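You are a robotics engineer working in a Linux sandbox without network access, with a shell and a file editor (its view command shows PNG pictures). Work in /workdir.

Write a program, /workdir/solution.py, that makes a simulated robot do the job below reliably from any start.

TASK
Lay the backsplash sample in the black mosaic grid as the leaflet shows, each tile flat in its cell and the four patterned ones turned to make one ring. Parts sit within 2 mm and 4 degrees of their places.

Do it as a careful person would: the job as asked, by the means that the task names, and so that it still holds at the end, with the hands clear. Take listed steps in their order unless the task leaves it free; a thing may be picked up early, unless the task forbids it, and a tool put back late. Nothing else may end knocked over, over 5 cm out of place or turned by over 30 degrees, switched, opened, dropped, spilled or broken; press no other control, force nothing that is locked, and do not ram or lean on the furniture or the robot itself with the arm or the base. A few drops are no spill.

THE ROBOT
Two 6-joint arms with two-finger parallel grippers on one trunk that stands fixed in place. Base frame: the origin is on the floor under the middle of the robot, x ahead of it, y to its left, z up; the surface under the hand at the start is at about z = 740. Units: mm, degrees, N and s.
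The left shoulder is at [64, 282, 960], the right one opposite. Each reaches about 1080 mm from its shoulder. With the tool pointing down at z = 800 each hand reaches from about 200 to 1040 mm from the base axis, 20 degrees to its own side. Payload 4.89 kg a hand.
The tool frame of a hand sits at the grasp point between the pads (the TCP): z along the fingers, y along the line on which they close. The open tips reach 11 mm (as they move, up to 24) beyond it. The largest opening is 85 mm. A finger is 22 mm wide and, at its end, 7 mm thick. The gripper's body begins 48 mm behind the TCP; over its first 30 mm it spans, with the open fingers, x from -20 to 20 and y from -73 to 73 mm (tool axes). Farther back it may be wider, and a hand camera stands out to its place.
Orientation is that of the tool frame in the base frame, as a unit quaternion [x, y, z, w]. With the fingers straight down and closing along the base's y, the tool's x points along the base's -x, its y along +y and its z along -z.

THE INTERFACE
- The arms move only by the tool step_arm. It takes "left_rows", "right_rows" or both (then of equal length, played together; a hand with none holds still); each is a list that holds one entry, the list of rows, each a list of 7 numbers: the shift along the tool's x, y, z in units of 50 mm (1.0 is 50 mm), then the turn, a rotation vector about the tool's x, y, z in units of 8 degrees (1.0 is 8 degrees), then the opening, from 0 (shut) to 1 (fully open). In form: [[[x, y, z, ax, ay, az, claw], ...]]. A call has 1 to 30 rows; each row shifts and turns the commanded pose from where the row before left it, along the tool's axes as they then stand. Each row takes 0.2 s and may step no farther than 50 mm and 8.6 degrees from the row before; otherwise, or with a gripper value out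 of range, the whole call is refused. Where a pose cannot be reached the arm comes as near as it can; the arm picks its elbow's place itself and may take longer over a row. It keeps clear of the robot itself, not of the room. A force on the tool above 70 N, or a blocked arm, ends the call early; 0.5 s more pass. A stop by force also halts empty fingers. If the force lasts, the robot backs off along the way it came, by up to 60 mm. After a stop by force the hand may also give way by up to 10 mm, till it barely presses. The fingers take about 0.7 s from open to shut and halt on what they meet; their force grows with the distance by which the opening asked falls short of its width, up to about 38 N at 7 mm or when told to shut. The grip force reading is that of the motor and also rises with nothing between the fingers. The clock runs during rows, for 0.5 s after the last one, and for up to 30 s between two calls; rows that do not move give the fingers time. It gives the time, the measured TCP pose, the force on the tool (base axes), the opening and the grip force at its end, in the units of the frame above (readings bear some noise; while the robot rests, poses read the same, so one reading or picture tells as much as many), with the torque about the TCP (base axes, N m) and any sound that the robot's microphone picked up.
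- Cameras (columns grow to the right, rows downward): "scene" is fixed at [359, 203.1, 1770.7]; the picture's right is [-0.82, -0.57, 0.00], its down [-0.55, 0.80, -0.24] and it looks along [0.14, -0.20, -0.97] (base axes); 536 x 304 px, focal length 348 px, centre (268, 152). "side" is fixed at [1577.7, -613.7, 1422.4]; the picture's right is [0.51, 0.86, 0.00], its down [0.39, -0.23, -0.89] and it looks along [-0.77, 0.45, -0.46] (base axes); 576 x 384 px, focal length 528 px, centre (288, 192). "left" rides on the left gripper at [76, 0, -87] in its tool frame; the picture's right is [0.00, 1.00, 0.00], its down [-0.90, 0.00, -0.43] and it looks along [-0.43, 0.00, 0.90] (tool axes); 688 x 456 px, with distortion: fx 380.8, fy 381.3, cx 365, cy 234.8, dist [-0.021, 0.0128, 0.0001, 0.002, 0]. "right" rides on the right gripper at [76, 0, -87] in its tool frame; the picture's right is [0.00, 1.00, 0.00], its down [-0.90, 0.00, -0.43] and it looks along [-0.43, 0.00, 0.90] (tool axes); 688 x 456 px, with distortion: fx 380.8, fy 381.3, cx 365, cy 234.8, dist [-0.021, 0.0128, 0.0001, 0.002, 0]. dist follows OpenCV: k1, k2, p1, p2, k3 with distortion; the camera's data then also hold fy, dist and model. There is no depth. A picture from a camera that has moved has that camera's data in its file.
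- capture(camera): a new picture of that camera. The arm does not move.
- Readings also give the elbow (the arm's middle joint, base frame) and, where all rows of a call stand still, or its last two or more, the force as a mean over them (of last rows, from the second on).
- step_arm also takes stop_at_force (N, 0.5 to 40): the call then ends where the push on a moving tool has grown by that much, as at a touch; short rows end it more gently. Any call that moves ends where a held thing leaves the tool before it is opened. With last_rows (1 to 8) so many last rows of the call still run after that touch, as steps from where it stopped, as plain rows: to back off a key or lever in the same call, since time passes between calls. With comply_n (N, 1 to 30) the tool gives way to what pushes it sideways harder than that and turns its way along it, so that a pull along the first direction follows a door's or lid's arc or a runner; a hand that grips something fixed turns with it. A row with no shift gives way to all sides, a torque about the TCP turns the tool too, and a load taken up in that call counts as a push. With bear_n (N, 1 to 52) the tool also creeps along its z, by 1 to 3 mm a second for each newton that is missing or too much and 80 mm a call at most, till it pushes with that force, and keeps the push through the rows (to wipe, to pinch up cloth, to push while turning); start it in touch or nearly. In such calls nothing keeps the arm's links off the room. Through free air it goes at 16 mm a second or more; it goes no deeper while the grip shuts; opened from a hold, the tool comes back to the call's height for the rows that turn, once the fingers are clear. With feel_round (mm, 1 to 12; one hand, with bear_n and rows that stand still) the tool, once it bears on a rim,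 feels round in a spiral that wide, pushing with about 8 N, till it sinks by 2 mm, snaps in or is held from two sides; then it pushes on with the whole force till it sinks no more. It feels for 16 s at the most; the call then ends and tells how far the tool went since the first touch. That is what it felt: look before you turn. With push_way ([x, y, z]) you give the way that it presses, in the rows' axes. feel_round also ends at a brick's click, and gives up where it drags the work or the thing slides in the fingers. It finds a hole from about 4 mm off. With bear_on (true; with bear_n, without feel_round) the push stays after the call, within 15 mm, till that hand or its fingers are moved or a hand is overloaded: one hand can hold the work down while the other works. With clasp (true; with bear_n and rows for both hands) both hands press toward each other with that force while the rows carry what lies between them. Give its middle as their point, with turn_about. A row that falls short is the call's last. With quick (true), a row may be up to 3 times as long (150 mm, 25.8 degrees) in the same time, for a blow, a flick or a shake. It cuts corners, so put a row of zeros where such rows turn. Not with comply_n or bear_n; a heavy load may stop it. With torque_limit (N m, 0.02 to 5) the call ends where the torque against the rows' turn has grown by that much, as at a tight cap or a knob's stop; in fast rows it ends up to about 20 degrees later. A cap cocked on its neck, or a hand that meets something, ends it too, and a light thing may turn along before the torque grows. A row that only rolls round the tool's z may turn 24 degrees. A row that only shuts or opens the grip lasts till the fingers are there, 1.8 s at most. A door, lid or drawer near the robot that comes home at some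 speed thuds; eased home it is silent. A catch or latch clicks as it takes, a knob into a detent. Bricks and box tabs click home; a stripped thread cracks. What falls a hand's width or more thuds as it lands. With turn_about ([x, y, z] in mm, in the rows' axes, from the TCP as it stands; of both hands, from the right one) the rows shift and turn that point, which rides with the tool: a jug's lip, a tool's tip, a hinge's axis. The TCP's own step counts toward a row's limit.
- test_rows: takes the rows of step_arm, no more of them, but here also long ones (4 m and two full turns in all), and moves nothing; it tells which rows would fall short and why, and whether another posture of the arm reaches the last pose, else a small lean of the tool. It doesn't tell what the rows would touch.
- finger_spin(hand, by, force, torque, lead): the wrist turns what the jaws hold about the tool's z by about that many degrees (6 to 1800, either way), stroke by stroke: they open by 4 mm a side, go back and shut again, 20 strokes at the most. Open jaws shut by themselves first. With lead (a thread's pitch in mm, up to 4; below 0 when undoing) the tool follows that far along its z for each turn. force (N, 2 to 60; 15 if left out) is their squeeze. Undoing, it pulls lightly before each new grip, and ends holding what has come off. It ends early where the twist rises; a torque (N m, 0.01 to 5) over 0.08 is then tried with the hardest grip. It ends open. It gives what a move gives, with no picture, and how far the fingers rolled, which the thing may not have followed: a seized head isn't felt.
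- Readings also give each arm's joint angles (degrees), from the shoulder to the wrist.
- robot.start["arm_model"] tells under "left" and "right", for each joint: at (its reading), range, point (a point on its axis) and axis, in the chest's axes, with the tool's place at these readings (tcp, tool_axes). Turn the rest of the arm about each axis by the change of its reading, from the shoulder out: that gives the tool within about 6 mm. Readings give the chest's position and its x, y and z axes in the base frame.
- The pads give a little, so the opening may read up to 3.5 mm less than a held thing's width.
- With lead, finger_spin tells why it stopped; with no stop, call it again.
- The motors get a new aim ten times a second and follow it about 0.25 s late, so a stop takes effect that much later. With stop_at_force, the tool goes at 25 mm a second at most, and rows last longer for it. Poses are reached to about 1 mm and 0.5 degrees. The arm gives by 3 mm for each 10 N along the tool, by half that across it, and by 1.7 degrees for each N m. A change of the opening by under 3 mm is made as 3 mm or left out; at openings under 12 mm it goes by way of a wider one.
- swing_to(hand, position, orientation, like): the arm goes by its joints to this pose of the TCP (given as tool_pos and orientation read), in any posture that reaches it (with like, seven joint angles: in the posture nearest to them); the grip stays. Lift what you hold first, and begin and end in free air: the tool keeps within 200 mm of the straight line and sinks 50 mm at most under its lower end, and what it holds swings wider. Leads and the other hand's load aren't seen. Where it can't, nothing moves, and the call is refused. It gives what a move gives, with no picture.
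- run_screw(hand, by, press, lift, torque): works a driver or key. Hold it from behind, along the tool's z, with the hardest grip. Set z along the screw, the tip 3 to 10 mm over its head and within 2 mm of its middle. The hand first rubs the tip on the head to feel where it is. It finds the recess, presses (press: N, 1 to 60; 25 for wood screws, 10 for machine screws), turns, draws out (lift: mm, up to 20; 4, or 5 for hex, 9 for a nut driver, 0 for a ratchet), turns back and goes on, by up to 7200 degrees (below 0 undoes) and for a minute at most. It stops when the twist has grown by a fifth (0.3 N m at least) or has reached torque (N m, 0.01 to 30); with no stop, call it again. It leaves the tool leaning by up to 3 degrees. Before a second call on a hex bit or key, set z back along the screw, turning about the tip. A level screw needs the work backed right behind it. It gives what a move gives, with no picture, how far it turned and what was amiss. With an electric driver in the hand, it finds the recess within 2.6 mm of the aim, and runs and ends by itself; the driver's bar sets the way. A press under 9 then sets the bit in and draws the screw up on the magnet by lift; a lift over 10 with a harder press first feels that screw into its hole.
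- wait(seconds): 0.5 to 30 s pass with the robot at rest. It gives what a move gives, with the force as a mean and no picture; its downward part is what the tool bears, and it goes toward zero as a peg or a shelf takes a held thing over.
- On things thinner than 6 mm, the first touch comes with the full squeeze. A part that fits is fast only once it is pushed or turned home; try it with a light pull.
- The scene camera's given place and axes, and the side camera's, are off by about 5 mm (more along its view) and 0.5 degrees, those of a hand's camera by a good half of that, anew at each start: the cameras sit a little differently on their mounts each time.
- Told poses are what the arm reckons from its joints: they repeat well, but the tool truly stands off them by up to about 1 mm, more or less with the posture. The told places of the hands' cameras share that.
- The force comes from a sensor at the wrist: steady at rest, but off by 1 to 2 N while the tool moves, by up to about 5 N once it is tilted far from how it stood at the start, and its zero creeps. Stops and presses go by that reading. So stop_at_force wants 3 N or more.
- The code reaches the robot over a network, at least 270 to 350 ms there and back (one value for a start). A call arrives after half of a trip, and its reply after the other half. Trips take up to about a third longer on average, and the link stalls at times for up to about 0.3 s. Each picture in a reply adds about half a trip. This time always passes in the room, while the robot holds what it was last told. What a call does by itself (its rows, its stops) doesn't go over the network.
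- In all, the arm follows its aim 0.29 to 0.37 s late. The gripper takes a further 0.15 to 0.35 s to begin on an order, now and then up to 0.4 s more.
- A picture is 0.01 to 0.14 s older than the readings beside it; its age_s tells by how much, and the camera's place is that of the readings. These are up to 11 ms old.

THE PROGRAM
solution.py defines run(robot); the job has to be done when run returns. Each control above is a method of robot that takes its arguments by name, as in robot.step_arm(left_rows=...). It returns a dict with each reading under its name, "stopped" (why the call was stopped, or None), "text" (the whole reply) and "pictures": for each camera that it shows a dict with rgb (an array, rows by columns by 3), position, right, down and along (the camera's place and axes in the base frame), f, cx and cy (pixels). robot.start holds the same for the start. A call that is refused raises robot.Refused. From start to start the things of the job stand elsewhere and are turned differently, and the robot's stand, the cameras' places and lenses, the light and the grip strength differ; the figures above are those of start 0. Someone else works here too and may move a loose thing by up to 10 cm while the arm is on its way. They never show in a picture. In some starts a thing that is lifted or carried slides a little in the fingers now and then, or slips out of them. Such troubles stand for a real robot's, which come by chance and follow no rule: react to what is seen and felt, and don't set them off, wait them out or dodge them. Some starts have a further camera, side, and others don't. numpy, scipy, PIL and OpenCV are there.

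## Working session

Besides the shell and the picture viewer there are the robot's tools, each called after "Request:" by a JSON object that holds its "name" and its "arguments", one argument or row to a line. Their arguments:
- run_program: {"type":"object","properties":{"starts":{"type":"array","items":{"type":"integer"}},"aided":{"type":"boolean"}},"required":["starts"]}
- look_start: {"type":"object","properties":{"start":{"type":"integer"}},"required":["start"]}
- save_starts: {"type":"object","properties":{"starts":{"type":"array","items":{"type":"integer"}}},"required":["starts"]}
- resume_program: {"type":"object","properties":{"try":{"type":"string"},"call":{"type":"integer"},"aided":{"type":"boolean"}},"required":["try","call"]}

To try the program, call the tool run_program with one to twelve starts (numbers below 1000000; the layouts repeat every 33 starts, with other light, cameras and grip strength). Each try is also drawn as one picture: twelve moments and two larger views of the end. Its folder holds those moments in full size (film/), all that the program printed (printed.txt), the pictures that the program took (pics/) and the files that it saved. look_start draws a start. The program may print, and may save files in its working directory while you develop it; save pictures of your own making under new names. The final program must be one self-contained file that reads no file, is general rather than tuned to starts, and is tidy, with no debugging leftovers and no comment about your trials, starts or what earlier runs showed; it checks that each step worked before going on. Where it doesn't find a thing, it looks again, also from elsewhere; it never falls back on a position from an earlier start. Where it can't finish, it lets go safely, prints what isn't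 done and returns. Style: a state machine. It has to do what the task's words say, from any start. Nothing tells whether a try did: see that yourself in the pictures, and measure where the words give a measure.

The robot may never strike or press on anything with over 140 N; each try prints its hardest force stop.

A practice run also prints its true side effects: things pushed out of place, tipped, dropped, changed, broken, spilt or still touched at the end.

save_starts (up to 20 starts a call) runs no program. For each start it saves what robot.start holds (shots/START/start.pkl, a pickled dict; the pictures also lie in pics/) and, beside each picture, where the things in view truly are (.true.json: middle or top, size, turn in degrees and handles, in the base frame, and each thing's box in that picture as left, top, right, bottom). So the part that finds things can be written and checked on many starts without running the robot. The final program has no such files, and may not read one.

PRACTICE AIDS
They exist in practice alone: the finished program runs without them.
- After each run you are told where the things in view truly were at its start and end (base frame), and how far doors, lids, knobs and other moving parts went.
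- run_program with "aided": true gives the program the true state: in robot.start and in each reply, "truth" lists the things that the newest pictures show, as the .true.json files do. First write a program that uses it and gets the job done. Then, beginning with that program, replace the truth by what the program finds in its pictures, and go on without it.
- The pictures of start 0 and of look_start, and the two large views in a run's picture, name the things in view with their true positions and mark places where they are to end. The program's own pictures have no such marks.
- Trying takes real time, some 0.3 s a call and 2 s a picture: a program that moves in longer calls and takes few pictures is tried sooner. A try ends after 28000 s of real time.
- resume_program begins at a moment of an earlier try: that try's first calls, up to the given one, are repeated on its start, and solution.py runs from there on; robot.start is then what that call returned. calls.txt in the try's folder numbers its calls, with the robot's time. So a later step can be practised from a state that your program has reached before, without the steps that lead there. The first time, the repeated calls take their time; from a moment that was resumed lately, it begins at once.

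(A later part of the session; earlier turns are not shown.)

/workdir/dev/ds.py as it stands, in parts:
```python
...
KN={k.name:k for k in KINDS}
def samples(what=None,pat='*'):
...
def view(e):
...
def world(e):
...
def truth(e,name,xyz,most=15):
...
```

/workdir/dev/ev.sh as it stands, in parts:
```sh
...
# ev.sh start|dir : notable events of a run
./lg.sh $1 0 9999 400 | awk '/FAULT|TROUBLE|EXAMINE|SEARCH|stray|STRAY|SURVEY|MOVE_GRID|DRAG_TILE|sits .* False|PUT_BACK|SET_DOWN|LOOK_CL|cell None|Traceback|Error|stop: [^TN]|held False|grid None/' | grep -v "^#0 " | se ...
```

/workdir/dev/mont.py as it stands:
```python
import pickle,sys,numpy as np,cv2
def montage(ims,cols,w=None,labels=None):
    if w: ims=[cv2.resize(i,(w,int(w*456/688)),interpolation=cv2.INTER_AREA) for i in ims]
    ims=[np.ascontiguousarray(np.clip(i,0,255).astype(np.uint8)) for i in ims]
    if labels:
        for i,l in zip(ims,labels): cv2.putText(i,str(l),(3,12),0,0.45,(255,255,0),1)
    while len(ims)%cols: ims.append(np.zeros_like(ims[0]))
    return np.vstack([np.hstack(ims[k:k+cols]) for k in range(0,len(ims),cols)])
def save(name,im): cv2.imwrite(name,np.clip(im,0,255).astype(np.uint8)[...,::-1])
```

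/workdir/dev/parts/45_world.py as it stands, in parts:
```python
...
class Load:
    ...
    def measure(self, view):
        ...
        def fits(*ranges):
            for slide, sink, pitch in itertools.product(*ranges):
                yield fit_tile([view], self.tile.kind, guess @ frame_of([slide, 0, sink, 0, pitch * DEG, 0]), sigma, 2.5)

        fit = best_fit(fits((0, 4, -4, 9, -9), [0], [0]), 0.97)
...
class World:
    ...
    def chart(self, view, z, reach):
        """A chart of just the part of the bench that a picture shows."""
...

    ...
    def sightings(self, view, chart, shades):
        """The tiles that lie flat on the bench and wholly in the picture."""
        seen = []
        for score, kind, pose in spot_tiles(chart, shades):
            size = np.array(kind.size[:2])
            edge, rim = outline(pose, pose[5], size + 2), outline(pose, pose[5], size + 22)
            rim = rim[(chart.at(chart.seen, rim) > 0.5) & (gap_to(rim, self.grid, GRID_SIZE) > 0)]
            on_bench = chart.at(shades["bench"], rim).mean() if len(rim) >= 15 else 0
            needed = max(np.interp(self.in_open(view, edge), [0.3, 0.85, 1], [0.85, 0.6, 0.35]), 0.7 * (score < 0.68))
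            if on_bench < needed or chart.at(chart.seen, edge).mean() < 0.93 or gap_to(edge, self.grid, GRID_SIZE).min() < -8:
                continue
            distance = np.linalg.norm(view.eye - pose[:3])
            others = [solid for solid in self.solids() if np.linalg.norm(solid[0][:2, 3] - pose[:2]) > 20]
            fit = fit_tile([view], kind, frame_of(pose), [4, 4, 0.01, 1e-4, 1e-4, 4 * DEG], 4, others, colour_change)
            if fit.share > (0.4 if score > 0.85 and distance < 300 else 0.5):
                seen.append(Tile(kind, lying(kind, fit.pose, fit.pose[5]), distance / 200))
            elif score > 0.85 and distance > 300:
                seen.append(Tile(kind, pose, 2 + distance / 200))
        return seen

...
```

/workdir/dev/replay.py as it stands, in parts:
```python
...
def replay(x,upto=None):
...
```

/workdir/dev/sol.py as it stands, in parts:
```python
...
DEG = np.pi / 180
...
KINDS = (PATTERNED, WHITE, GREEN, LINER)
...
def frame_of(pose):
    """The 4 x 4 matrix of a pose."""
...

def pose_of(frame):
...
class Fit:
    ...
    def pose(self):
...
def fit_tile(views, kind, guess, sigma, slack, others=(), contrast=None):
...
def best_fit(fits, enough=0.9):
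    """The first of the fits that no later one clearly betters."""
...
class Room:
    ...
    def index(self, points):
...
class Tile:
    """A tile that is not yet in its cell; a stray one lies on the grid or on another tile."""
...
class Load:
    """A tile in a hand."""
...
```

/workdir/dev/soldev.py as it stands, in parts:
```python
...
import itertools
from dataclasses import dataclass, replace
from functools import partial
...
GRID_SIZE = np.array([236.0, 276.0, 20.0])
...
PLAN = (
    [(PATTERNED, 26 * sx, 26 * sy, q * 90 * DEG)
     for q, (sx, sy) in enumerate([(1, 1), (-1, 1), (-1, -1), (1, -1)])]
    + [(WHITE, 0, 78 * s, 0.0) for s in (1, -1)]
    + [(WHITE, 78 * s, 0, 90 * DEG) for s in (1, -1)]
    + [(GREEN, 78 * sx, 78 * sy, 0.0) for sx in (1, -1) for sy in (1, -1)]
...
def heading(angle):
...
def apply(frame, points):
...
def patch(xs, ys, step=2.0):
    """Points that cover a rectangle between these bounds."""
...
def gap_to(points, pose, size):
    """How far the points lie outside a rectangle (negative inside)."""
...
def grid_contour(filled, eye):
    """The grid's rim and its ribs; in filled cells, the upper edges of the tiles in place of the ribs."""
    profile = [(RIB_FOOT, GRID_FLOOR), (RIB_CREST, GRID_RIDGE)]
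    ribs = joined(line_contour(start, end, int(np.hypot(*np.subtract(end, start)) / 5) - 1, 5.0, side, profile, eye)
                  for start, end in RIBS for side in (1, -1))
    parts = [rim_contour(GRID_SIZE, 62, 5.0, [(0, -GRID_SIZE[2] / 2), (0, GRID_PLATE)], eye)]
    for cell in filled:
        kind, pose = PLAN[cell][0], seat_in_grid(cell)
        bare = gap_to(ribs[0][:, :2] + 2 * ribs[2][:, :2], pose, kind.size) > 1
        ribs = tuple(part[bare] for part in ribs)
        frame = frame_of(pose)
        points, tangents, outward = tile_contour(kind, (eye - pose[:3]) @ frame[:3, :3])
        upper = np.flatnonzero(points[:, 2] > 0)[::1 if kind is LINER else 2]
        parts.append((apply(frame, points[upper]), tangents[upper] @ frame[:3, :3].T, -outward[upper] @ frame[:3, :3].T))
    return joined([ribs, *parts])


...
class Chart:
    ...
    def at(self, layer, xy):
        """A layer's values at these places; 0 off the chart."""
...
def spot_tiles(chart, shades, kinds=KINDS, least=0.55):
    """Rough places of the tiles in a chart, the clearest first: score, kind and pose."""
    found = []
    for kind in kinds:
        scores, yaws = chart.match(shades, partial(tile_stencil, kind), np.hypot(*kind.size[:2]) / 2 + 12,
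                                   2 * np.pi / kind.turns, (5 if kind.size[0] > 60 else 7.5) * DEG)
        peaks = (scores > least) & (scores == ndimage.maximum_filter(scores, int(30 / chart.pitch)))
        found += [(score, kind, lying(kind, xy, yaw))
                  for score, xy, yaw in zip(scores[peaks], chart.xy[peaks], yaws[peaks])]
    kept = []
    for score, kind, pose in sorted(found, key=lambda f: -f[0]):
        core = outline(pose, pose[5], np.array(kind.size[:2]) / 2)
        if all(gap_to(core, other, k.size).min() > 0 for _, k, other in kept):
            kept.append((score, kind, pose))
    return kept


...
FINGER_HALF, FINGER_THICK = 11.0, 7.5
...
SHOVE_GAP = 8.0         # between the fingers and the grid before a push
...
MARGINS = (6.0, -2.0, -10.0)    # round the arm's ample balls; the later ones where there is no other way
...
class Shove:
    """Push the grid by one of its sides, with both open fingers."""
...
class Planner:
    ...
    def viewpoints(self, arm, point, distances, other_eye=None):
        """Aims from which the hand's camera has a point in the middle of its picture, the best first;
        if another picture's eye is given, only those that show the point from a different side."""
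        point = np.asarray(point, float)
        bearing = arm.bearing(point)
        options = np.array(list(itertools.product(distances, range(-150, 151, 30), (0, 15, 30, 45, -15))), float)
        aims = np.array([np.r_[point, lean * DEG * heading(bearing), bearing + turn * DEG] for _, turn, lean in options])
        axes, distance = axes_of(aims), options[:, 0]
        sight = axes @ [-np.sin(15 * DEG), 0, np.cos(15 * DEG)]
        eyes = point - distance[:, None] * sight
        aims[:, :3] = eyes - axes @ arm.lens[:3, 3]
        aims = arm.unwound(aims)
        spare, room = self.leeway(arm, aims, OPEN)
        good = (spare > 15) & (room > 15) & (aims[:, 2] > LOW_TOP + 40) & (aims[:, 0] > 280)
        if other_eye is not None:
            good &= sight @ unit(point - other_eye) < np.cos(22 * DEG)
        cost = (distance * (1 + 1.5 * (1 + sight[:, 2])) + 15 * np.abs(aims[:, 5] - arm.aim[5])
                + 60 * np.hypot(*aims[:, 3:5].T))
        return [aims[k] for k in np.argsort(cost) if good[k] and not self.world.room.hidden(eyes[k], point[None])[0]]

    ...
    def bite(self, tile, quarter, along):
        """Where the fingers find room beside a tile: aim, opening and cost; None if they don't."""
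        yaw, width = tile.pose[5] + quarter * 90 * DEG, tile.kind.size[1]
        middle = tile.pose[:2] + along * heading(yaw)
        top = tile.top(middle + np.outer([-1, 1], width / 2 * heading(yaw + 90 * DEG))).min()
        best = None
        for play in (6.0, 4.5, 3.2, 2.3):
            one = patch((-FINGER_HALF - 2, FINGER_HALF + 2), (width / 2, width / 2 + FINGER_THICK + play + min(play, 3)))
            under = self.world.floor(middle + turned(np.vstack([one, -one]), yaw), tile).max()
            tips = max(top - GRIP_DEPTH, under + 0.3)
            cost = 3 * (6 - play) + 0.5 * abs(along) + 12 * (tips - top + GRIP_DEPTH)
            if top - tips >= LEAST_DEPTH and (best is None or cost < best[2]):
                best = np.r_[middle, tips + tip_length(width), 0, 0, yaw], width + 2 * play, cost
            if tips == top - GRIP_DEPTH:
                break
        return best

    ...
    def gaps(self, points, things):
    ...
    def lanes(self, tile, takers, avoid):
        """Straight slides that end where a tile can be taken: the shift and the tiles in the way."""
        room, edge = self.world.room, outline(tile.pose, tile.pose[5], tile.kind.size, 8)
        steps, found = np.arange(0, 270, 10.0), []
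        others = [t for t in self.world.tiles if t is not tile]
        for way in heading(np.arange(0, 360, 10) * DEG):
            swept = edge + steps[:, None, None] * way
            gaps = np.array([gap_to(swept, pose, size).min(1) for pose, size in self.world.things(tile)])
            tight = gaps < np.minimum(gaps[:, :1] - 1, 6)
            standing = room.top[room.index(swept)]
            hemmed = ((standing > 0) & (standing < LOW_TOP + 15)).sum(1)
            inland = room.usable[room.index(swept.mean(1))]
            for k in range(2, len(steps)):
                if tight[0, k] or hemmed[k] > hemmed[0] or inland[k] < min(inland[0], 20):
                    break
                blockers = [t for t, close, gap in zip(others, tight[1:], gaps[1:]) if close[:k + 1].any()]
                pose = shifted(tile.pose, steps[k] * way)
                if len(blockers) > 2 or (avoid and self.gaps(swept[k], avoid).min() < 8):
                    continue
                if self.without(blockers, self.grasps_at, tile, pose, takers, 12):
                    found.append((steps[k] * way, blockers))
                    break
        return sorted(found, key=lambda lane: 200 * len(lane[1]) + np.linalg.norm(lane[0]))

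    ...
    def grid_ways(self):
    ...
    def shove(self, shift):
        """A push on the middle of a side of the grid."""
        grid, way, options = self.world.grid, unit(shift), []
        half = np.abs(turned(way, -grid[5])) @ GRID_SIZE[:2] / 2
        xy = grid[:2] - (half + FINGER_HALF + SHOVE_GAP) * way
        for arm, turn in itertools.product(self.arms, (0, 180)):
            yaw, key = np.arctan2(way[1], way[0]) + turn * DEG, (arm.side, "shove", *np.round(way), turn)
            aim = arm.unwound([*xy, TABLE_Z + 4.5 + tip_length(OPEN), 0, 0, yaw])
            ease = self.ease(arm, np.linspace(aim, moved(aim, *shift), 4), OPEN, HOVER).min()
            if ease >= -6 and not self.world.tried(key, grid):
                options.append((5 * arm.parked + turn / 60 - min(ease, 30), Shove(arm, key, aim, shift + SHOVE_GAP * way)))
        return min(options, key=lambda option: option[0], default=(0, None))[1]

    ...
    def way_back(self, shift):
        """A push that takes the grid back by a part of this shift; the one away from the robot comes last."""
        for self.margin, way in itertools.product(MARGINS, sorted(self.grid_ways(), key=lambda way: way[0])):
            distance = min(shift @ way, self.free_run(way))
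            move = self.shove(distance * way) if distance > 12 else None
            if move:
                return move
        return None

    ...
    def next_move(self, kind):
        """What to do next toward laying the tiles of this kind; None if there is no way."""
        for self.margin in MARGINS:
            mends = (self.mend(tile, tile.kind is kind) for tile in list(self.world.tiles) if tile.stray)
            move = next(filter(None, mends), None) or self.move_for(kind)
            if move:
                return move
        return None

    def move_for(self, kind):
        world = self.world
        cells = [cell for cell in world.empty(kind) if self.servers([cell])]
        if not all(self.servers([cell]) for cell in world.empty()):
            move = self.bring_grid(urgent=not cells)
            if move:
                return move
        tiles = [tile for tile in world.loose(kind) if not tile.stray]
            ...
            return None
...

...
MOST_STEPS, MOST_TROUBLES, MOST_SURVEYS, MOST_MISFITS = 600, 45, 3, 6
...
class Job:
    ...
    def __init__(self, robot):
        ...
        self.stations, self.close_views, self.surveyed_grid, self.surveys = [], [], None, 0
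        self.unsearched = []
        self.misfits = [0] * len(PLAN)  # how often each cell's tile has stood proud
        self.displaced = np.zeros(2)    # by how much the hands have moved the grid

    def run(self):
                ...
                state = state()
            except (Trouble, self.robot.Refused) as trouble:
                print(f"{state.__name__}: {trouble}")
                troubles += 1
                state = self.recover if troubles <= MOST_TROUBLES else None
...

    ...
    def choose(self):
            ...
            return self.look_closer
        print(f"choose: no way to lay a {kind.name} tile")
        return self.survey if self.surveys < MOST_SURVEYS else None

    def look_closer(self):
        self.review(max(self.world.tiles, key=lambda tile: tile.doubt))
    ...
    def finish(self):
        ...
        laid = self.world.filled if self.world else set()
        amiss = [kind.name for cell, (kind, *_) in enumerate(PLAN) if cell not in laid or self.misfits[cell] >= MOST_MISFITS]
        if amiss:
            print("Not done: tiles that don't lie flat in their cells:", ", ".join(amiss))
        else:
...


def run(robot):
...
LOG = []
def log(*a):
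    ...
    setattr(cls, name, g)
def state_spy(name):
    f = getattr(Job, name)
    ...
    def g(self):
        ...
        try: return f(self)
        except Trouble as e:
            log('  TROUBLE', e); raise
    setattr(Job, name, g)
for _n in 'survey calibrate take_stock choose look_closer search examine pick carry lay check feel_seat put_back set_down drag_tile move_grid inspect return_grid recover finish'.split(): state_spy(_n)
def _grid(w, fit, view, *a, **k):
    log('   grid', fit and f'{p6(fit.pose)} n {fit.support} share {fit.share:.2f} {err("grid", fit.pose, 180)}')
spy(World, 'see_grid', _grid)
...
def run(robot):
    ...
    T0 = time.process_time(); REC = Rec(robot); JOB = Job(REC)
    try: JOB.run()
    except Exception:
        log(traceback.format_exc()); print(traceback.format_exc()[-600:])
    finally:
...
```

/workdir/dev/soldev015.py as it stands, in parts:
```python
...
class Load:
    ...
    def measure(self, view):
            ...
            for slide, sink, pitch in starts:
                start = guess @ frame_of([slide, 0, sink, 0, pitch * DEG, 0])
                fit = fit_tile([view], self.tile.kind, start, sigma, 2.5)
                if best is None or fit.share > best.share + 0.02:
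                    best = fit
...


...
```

View /workdir/dev/o.png

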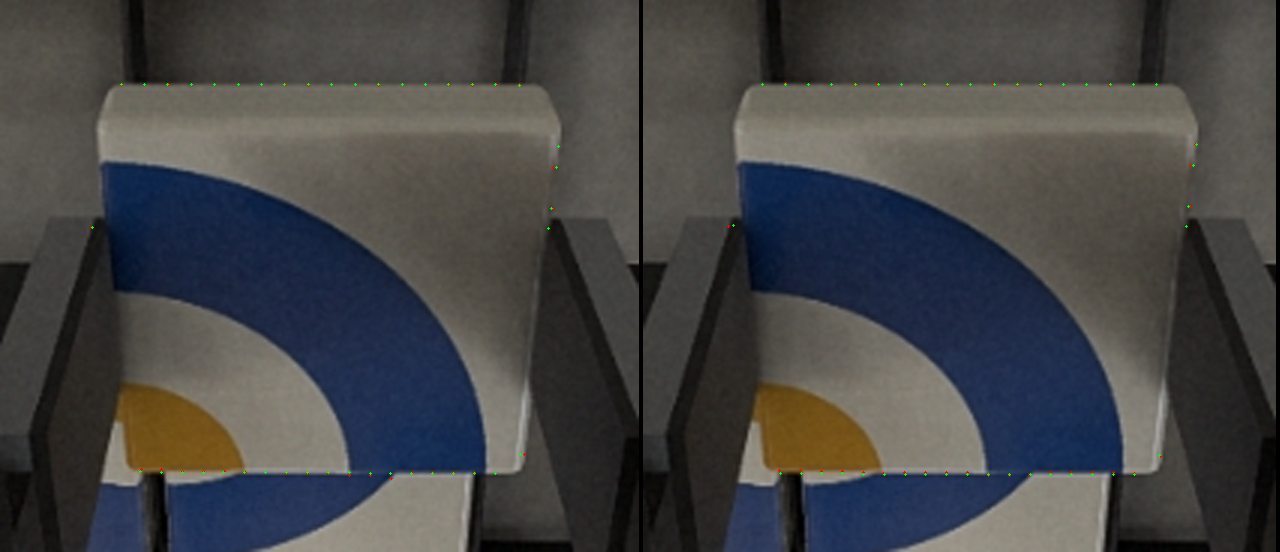

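```bash
cd /workdir/dev; cat > t29.py <<'E'
from ds import *
import sys
def measure(l, view, sigma, free):
    if free: view.blockers=[]
    square_on = frame_of([0, 0, 0, 0, 0, l.quarter * 90 * DEG])
    guess = view.tool @ l.held @ square_on
    def fits(*ranges):
        for slide, sink, pitch in itertools.product(*ranges):
            yield fit_tile([view], l.tile.kind, guess @ frame_of([slide, 0, sink, 0, pitch * DEG, 0]), sigma, 2.5)
    fit = best_fit(fits((0, 4, -4, 9, -9), [0], [0]), 0.97)
    if fit.share < 0.8:
        slid = best_fit(fits((0, 6, -6, 13, -13), (0, -2.5, -5), (0, 10, -10, 22, -22)))
        fit = slid if slid.share > fit.share + 0.15 else fit
    return fit
V={'old':([5,1,1,.4*DEG,3*DEG,.6*DEG],0),'free':([5,1,1,.4*DEG,3*DEG,.6*DEG],1),'free2':([5,1,2,.4*DEG,1.5*DEG,.6*DEG],1),'z2':([5,1,2,.4*DEG,1.0*DEG,.6*DEG],0)}
R={k:[] for k in V}
for e in samples('held'):
    k=KN[e['kind']]
    for name,(sig,free) in V.items():
        v=view(e); l=Load(Tile(k,np.zeros(6),1),e['quarter'],e['held'].copy())
        f=measure(l,v,sig,free)
        t=truth(e,k.name,f.pose[:3])
        if t is None: continue
        d=(f.pose[:3]-t['centre'])@f.frame[:3,:3]
        h=pose_of(np.linalg.inv(frame_of([0,0,0,0,np.pi,0]))@np.linalg.inv(v.tool)@f.frame)
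        tilt=np.degrees(np.arccos(abs(f.frame[2,2])))
        R[name].append((KINDS.index(k),*d,tilt,t['tilt'],f.share,h[2],h[4]/DEG,int(e['run']),e['call']))
pickle.dump(R,open('cache/t29.pkl','wb'))
for name,r in R.items():
    r=np.array(r)
    for i,k in enumerate(KINDS):
        q=r[(r[:,0]==i)&(r[:,5]<30)]
        print(name,k.name[:5],len(q),'x',np.round([q[:,1].mean(),q[:,1].std(),abs(q[:,1]).max()],2),'y',np.round([q[:,2].std(),abs(q[:,2]).max()],2),'z',np.round([q[:,3].mean(),q[:,3].std(),abs(q[:,3]).max()],2),'tilt',np.round([np.sqrt(((q[:,4]-q[:,5])**2).mean()),abs(q[:,4]-q[:,5]).max()],1),'share',np.round(np.percentile(q[:,6],[0,5,50]),2))
E
time python3 t29.py
```

```text
old patte 98 x [-0.18  0.75  1.94] y [0.61 1.61] z [-0.33  0.61  2.17] tilt [0.7 2.7] share [0.72 0.89 0.98]
old long  99 x [-0.22  1.13  9.44] y [0.67 1.67] z [-0.29  0.57  2.55] tilt [2.  9.7] share [0.51 0.82 0.97]
old green 99 x [-0.18  0.84  4.36] y [0.63 1.76] z [-0.45  0.6   4.01] tilt [0.7 4.1] share [0.83 0.96 1.  ]
old blue  80 x [-0.17  0.84  1.93] y [0.79 1.82] z [-0.19  0.73  3.32] tilt [1.6 8.7] share [0.58 0.67 0.96]
free patte 98 x [0.11 0.71 1.73] y [0.61 1.62] z [-0.8   0.45  1.72] tilt [0.7 2.1] share [0.69 0.78 0.88]
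free long  98 x [-0.17  1.12  9.39] y [0.67 1.69] z [-0.37  0.45  1.78] tilt [1.7 9.7] share [0.48 0.79 0.9 ]
free green 99 x [0.07 0.81 3.79] y [0.65 1.9 ] z [-0.82  0.61  3.44] tilt [0.7 3.5] share [0.74 0.87 0.96]
free blue  80 x [-0.02  1.    3.61] y [0.81 1.84] z [-0.28  0.72  3.35] tilt [1.7 8.7] share [0.59 0.69 0.88]
free2 patte 98 x [0.19 0.77 3.62] y [0.61 1.62] z [-0.89  0.47  1.93] tilt [1.  5.7] share [0.72 0.79 0.89]
free2 long  99 x [-0.16  1.11  9.31] y [0.67 1.69] z [-0.42  0.51  1.86] tilt [2.  9.8] share [0.48 0.74 0.9 ]
free2 green 99 x [0.17 0.72 1.91] y [0.64 1.9 ] z [-0.96  0.49  2.72] tilt [0.6 2.2] share [0.82 0.87 0.96]
free2 blue  80 x [0.01 1.   4.28] y [0.81 1.84] z [-0.57  1.01  5.89] tilt [1.6 8.8] share [0.66 0.69 0.91]
z2 patte 98 x [-0.14  0.81  3.65] y [0.61 1.61] z [-0.34  0.59  2.53] tilt [0.8 5.7] share [0.72 0.87 0.98]
z2 long  98 x [-0.19  1.11  9.35] y [0.67 1.67] z [-0.31  0.47  1.83] tilt [1.7 9.8] share [0.51 0.84 0.98]
z2 green 99 x [-0.01  0.85  4.05] y [0.64 1.76] z [-0.62  0.44  1.96] tilt [0.9 6.9] share [0.89 0.93 1.  ]
z2 blue  80 x [0.01 1.08 4.67] y [0.78 1.83] z [-0.52  1.13  6.41] tilt [1.9 9.1] share [0.58 0.67 0.96]
real	3m28.441s
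user	3m24.422s
sys	0m0.629s
```

```bash
cd /workdir/dev; awk 'length>120{print FILENAME":"FNR": "length}' parts/*.py; cat > unused.py <<'E'
import ast,re,collections
src=open('sol.py').read(); tree=ast.parse(src)
loads=collections.Counter()
for n in ast.walk(tree):
    if isinstance(n,ast.Name) and isinstance(n.ctx,ast.Load): loads[n.id]+=1
    if isinstance(n,ast.Attribute) and isinstance(n.ctx,ast.Load): loads[n.attr]+=1
for n in ast.walk(tree):
    if isinstance(n,(ast.FunctionDef,ast.ClassDef)) and not loads[n.name] and not n.name.startswith('__'): print('def',n.name)
    if isinstance(n,ast.Name) and isinstance(n.ctx,ast.Store) and not loads[n.id] and n.id!='_': print('name',n.id,n.lineno)
    if isinstance(n,ast.Attribute) and isinstance(n.ctx,ast.Store) and not loads[n.attr]: print('attr',n.attr,n.lineno)
    if isinstance(n,ast.FunctionDef):
        st={m.id for m in ast.walk(n) if isinstance(m,ast.Name) and isinstance(m.ctx,ast.Store)}|{a.arg for a in n.args.args}
        ld={m.id for m in ast.walk(n) if isinstance(m,ast.Name) and isinstance(m.ctx,ast.Load)}
        u=st-ld-{'_','self'}
        if u: print('local',n.name,u)
    if isinstance(n,(ast.Import,ast.ImportFrom)):
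        for a in n.names:
            if not loads[a.asname or a.name]: print('import',a.name)
E
python3 unused.py
```

```text
parts/20_view.py:193: 121
parts/45_world.py:44: 121
parts/45_world.py:200: 126
parts/60_plan.py:137: 121
parts/60_plan.py:160: 121
parts/60_plan.py:175: 125
parts/60_plan.py:434: 123
parts/70_job.py:537: 125
import replace
local lanes {'gap'}
```

```bash
cd /workdir/dev; python3 - <<'E'
import re
def sub(f,a,b):
    p='parts/'+f; s=open(p).read(); assert s.count(a)==1,(f,a,s.count(a)); open(p,'w').write(s.replace(a,b))
sub('10_base.py','from dataclasses import dataclass, replace','from dataclasses import dataclass')
sub('20_view.py','''        parts.append((apply(frame, points[upper]), tangents[upper] @ frame[:3, :3].T, -outward[upper] @ frame[:3, :3].T))
''','''        axes = frame[:3, :3].T
        parts.append((apply(frame, points[upper]), tangents[upper] @ axes, -outward[upper] @ axes))
''')
sub('45_world.py','''                yield fit_tile([view], self.tile.kind, guess @ frame_of([slide, 0, sink, 0, pitch * DEG, 0]), sigma, 2.5)
''','''                start = guess @ frame_of([slide, 0, sink, 0, pitch * DEG, 0])
                yield fit_tile([view], self.tile.kind, start, sigma, 2.5)
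''')
sub('45_world.py','''            if on_bench < needed or chart.at(chart.seen, edge).mean() < 0.93 or gap_to(edge, self.grid, GRID_SIZE).min() < -8:
''','''            on_grid = gap_to(edge, self.grid, GRID_SIZE).min() < -8
            if on_bench < needed or on_grid or chart.at(chart.seen, edge).mean() < 0.93:
''')
sub('60_plan.py','''        aims = np.array([np.r_[point, lean * DEG * heading(bearing), bearing + turn * DEG] for _, turn, lean in options])
''','''        aims = np.array([np.r_[point, lean * heading(bearing), bearing + turn] for turn, lean in options[:, 1:] * DEG])
''')
sub('60_plan.py','''            one = patch((-FINGER_HALF - 2, FINGER_HALF + 2), (width / 2, width / 2 + FINGER_THICK + play + min(play, 3)))
''','''            outer = width / 2 + FINGER_THICK + play + min(play, 3)
            one = patch((-FINGER_HALF - 2, FINGER_HALF + 2), (width / 2, outer))
''')
sub('60_plan.py','''        found = []
        for quarter, along in itertools.product((0, 1) if square else (0,), (0, 7, -7) if square else (0, 12, -12, 22, -22)):
''','''        quarters, shifts = ((0, 1), (0, 7, -7)) if square else ((0,), (0, 12, -12, 22, -22))
        found = []
        for quarter, along in itertools.product(quarters, shifts):
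''')
sub('60_plan.py','''                options.append((5 * arm.parked + turn / 60 - min(ease, 30), Shove(arm, key, aim, shift + SHOVE_GAP * way)))
''','''                cost = 5 * arm.parked + turn / 60 - min(ease, 30)
                options.append((cost, Shove(arm, key, aim, shift + SHOVE_GAP * way)))
''')
sub('60_plan.py','''[t for t, close, gap in zip(others, tight[1:], gaps[1:]) if close[:k + 1].any()]''','''[t for t, close in zip(others, tight[1:]) if close[:k + 1].any()]''')
sub('60_plan.py','''        for self.margin, way in itertools.product(MARGINS, sorted(self.grid_ways(), key=lambda way: way[0])):
            distance''','''        for margin, way in itertools.product(MARGINS, sorted(self.grid_ways(), key=lambda way: way[0])):
            self.margin = margin
            distance''')
sub('60_plan.py','''        for self.margin in MARGINS:
''','''        for margin in MARGINS:
            self.margin = margin
''')
sub('70_job.py','''        amiss = [kind.name for cell, (kind, *_) in enumerate(PLAN) if cell not in laid or self.misfits[cell] >= MOST_MISFITS]
''','''        amiss = [kind.name for cell, (kind, *_) in enumerate(PLAN)
                 if cell not in laid or self.misfits[cell] >= MOST_MISFITS]
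''')
sub('70_job.py','''            except (Trouble, self.robot.Refused) as trouble:
                print(f"{state.__name__}: {trouble}")
''','''            except Exception as trouble:    # a refused call or a failed fit ends in safety as well
                print(f"{state.__name__}: {trouble}")
''')
sub('70_job.py','''            except (Trouble, self.robot.Refused) as trouble:
                print(f"finish''','''            except Exception as trouble:
                print(f"finish''')
sub('70_job.py','''        self.unsearched = []
        self.misfits''','''        self.unsearched, self.given_up = [], False
        self.misfits''')
sub('70_job.py','''        world = self.world
        if world.filled - world.felt:
''','''        world = self.world
        if self.given_up:
            return self.return_grid
        if world.filled - world.felt:
''')
sub('70_job.py','''        print(f"choose: no way to lay a {kind.name} tile")
        return self.survey if self.surveys < MOST_SURVEYS else None
''','''        print(f"choose: no way to lay a {kind.name} tile")
        self.given_up = self.surveys >= MOST_SURVEYS
        return self.choose if self.given_up else self.survey
''')
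s=open('wrap.py').read()
s=s.replace('''        except Trouble as e:
            log('  TROUBLE', e); raise
''','''        except Trouble as e:
            log('  TROUBLE', e); raise
        except Exception as e:
            if type(e).__name__ == 'End': raise Stop()
            log('  BUG', traceback.format_exc()); print('BUG', traceback.format_exc()[-400:]); raise
''').replace('def state_spy(name):','class Stop(BaseException): pass\ndef state_spy(name):').replace('''    try: JOB.run()
    except Exception:''','''    try: JOB.run()
    except Stop: pass
    except Exception:''')
open('wrap.py','w').write(s)
E
sed -i 's/FAULT|TROUBLE/FAULT|BUG|TROUBLE/' ev.sh; ./mk.sh; python3 unused.py; awk 'length>120{print FILENAME":"FNR": "length}' parts/*.py; cp soldev.py soldev024.py; python3 - <<'E'
import sys; sys.path.insert(0,'/workdir/dev')
import replay,soldev
J=replay.replay('../runs/023_start130',120); print(len(soldev.LOG), soldev.LOG[-3:])
E
```

```text
calls 120 pics 29 t 241 cpu 58
107 ['   settled #115 off [0.3, 0.0, 0.1, 0.1, 0.1, 0.1]', '   feel 0.3 at [842.3, 229.6, 764.5, 0.1, 0.1, 3.8] F [0.2, 0.1, 0.5]', '#118 t=237 cpu=58 CARRY ']
```

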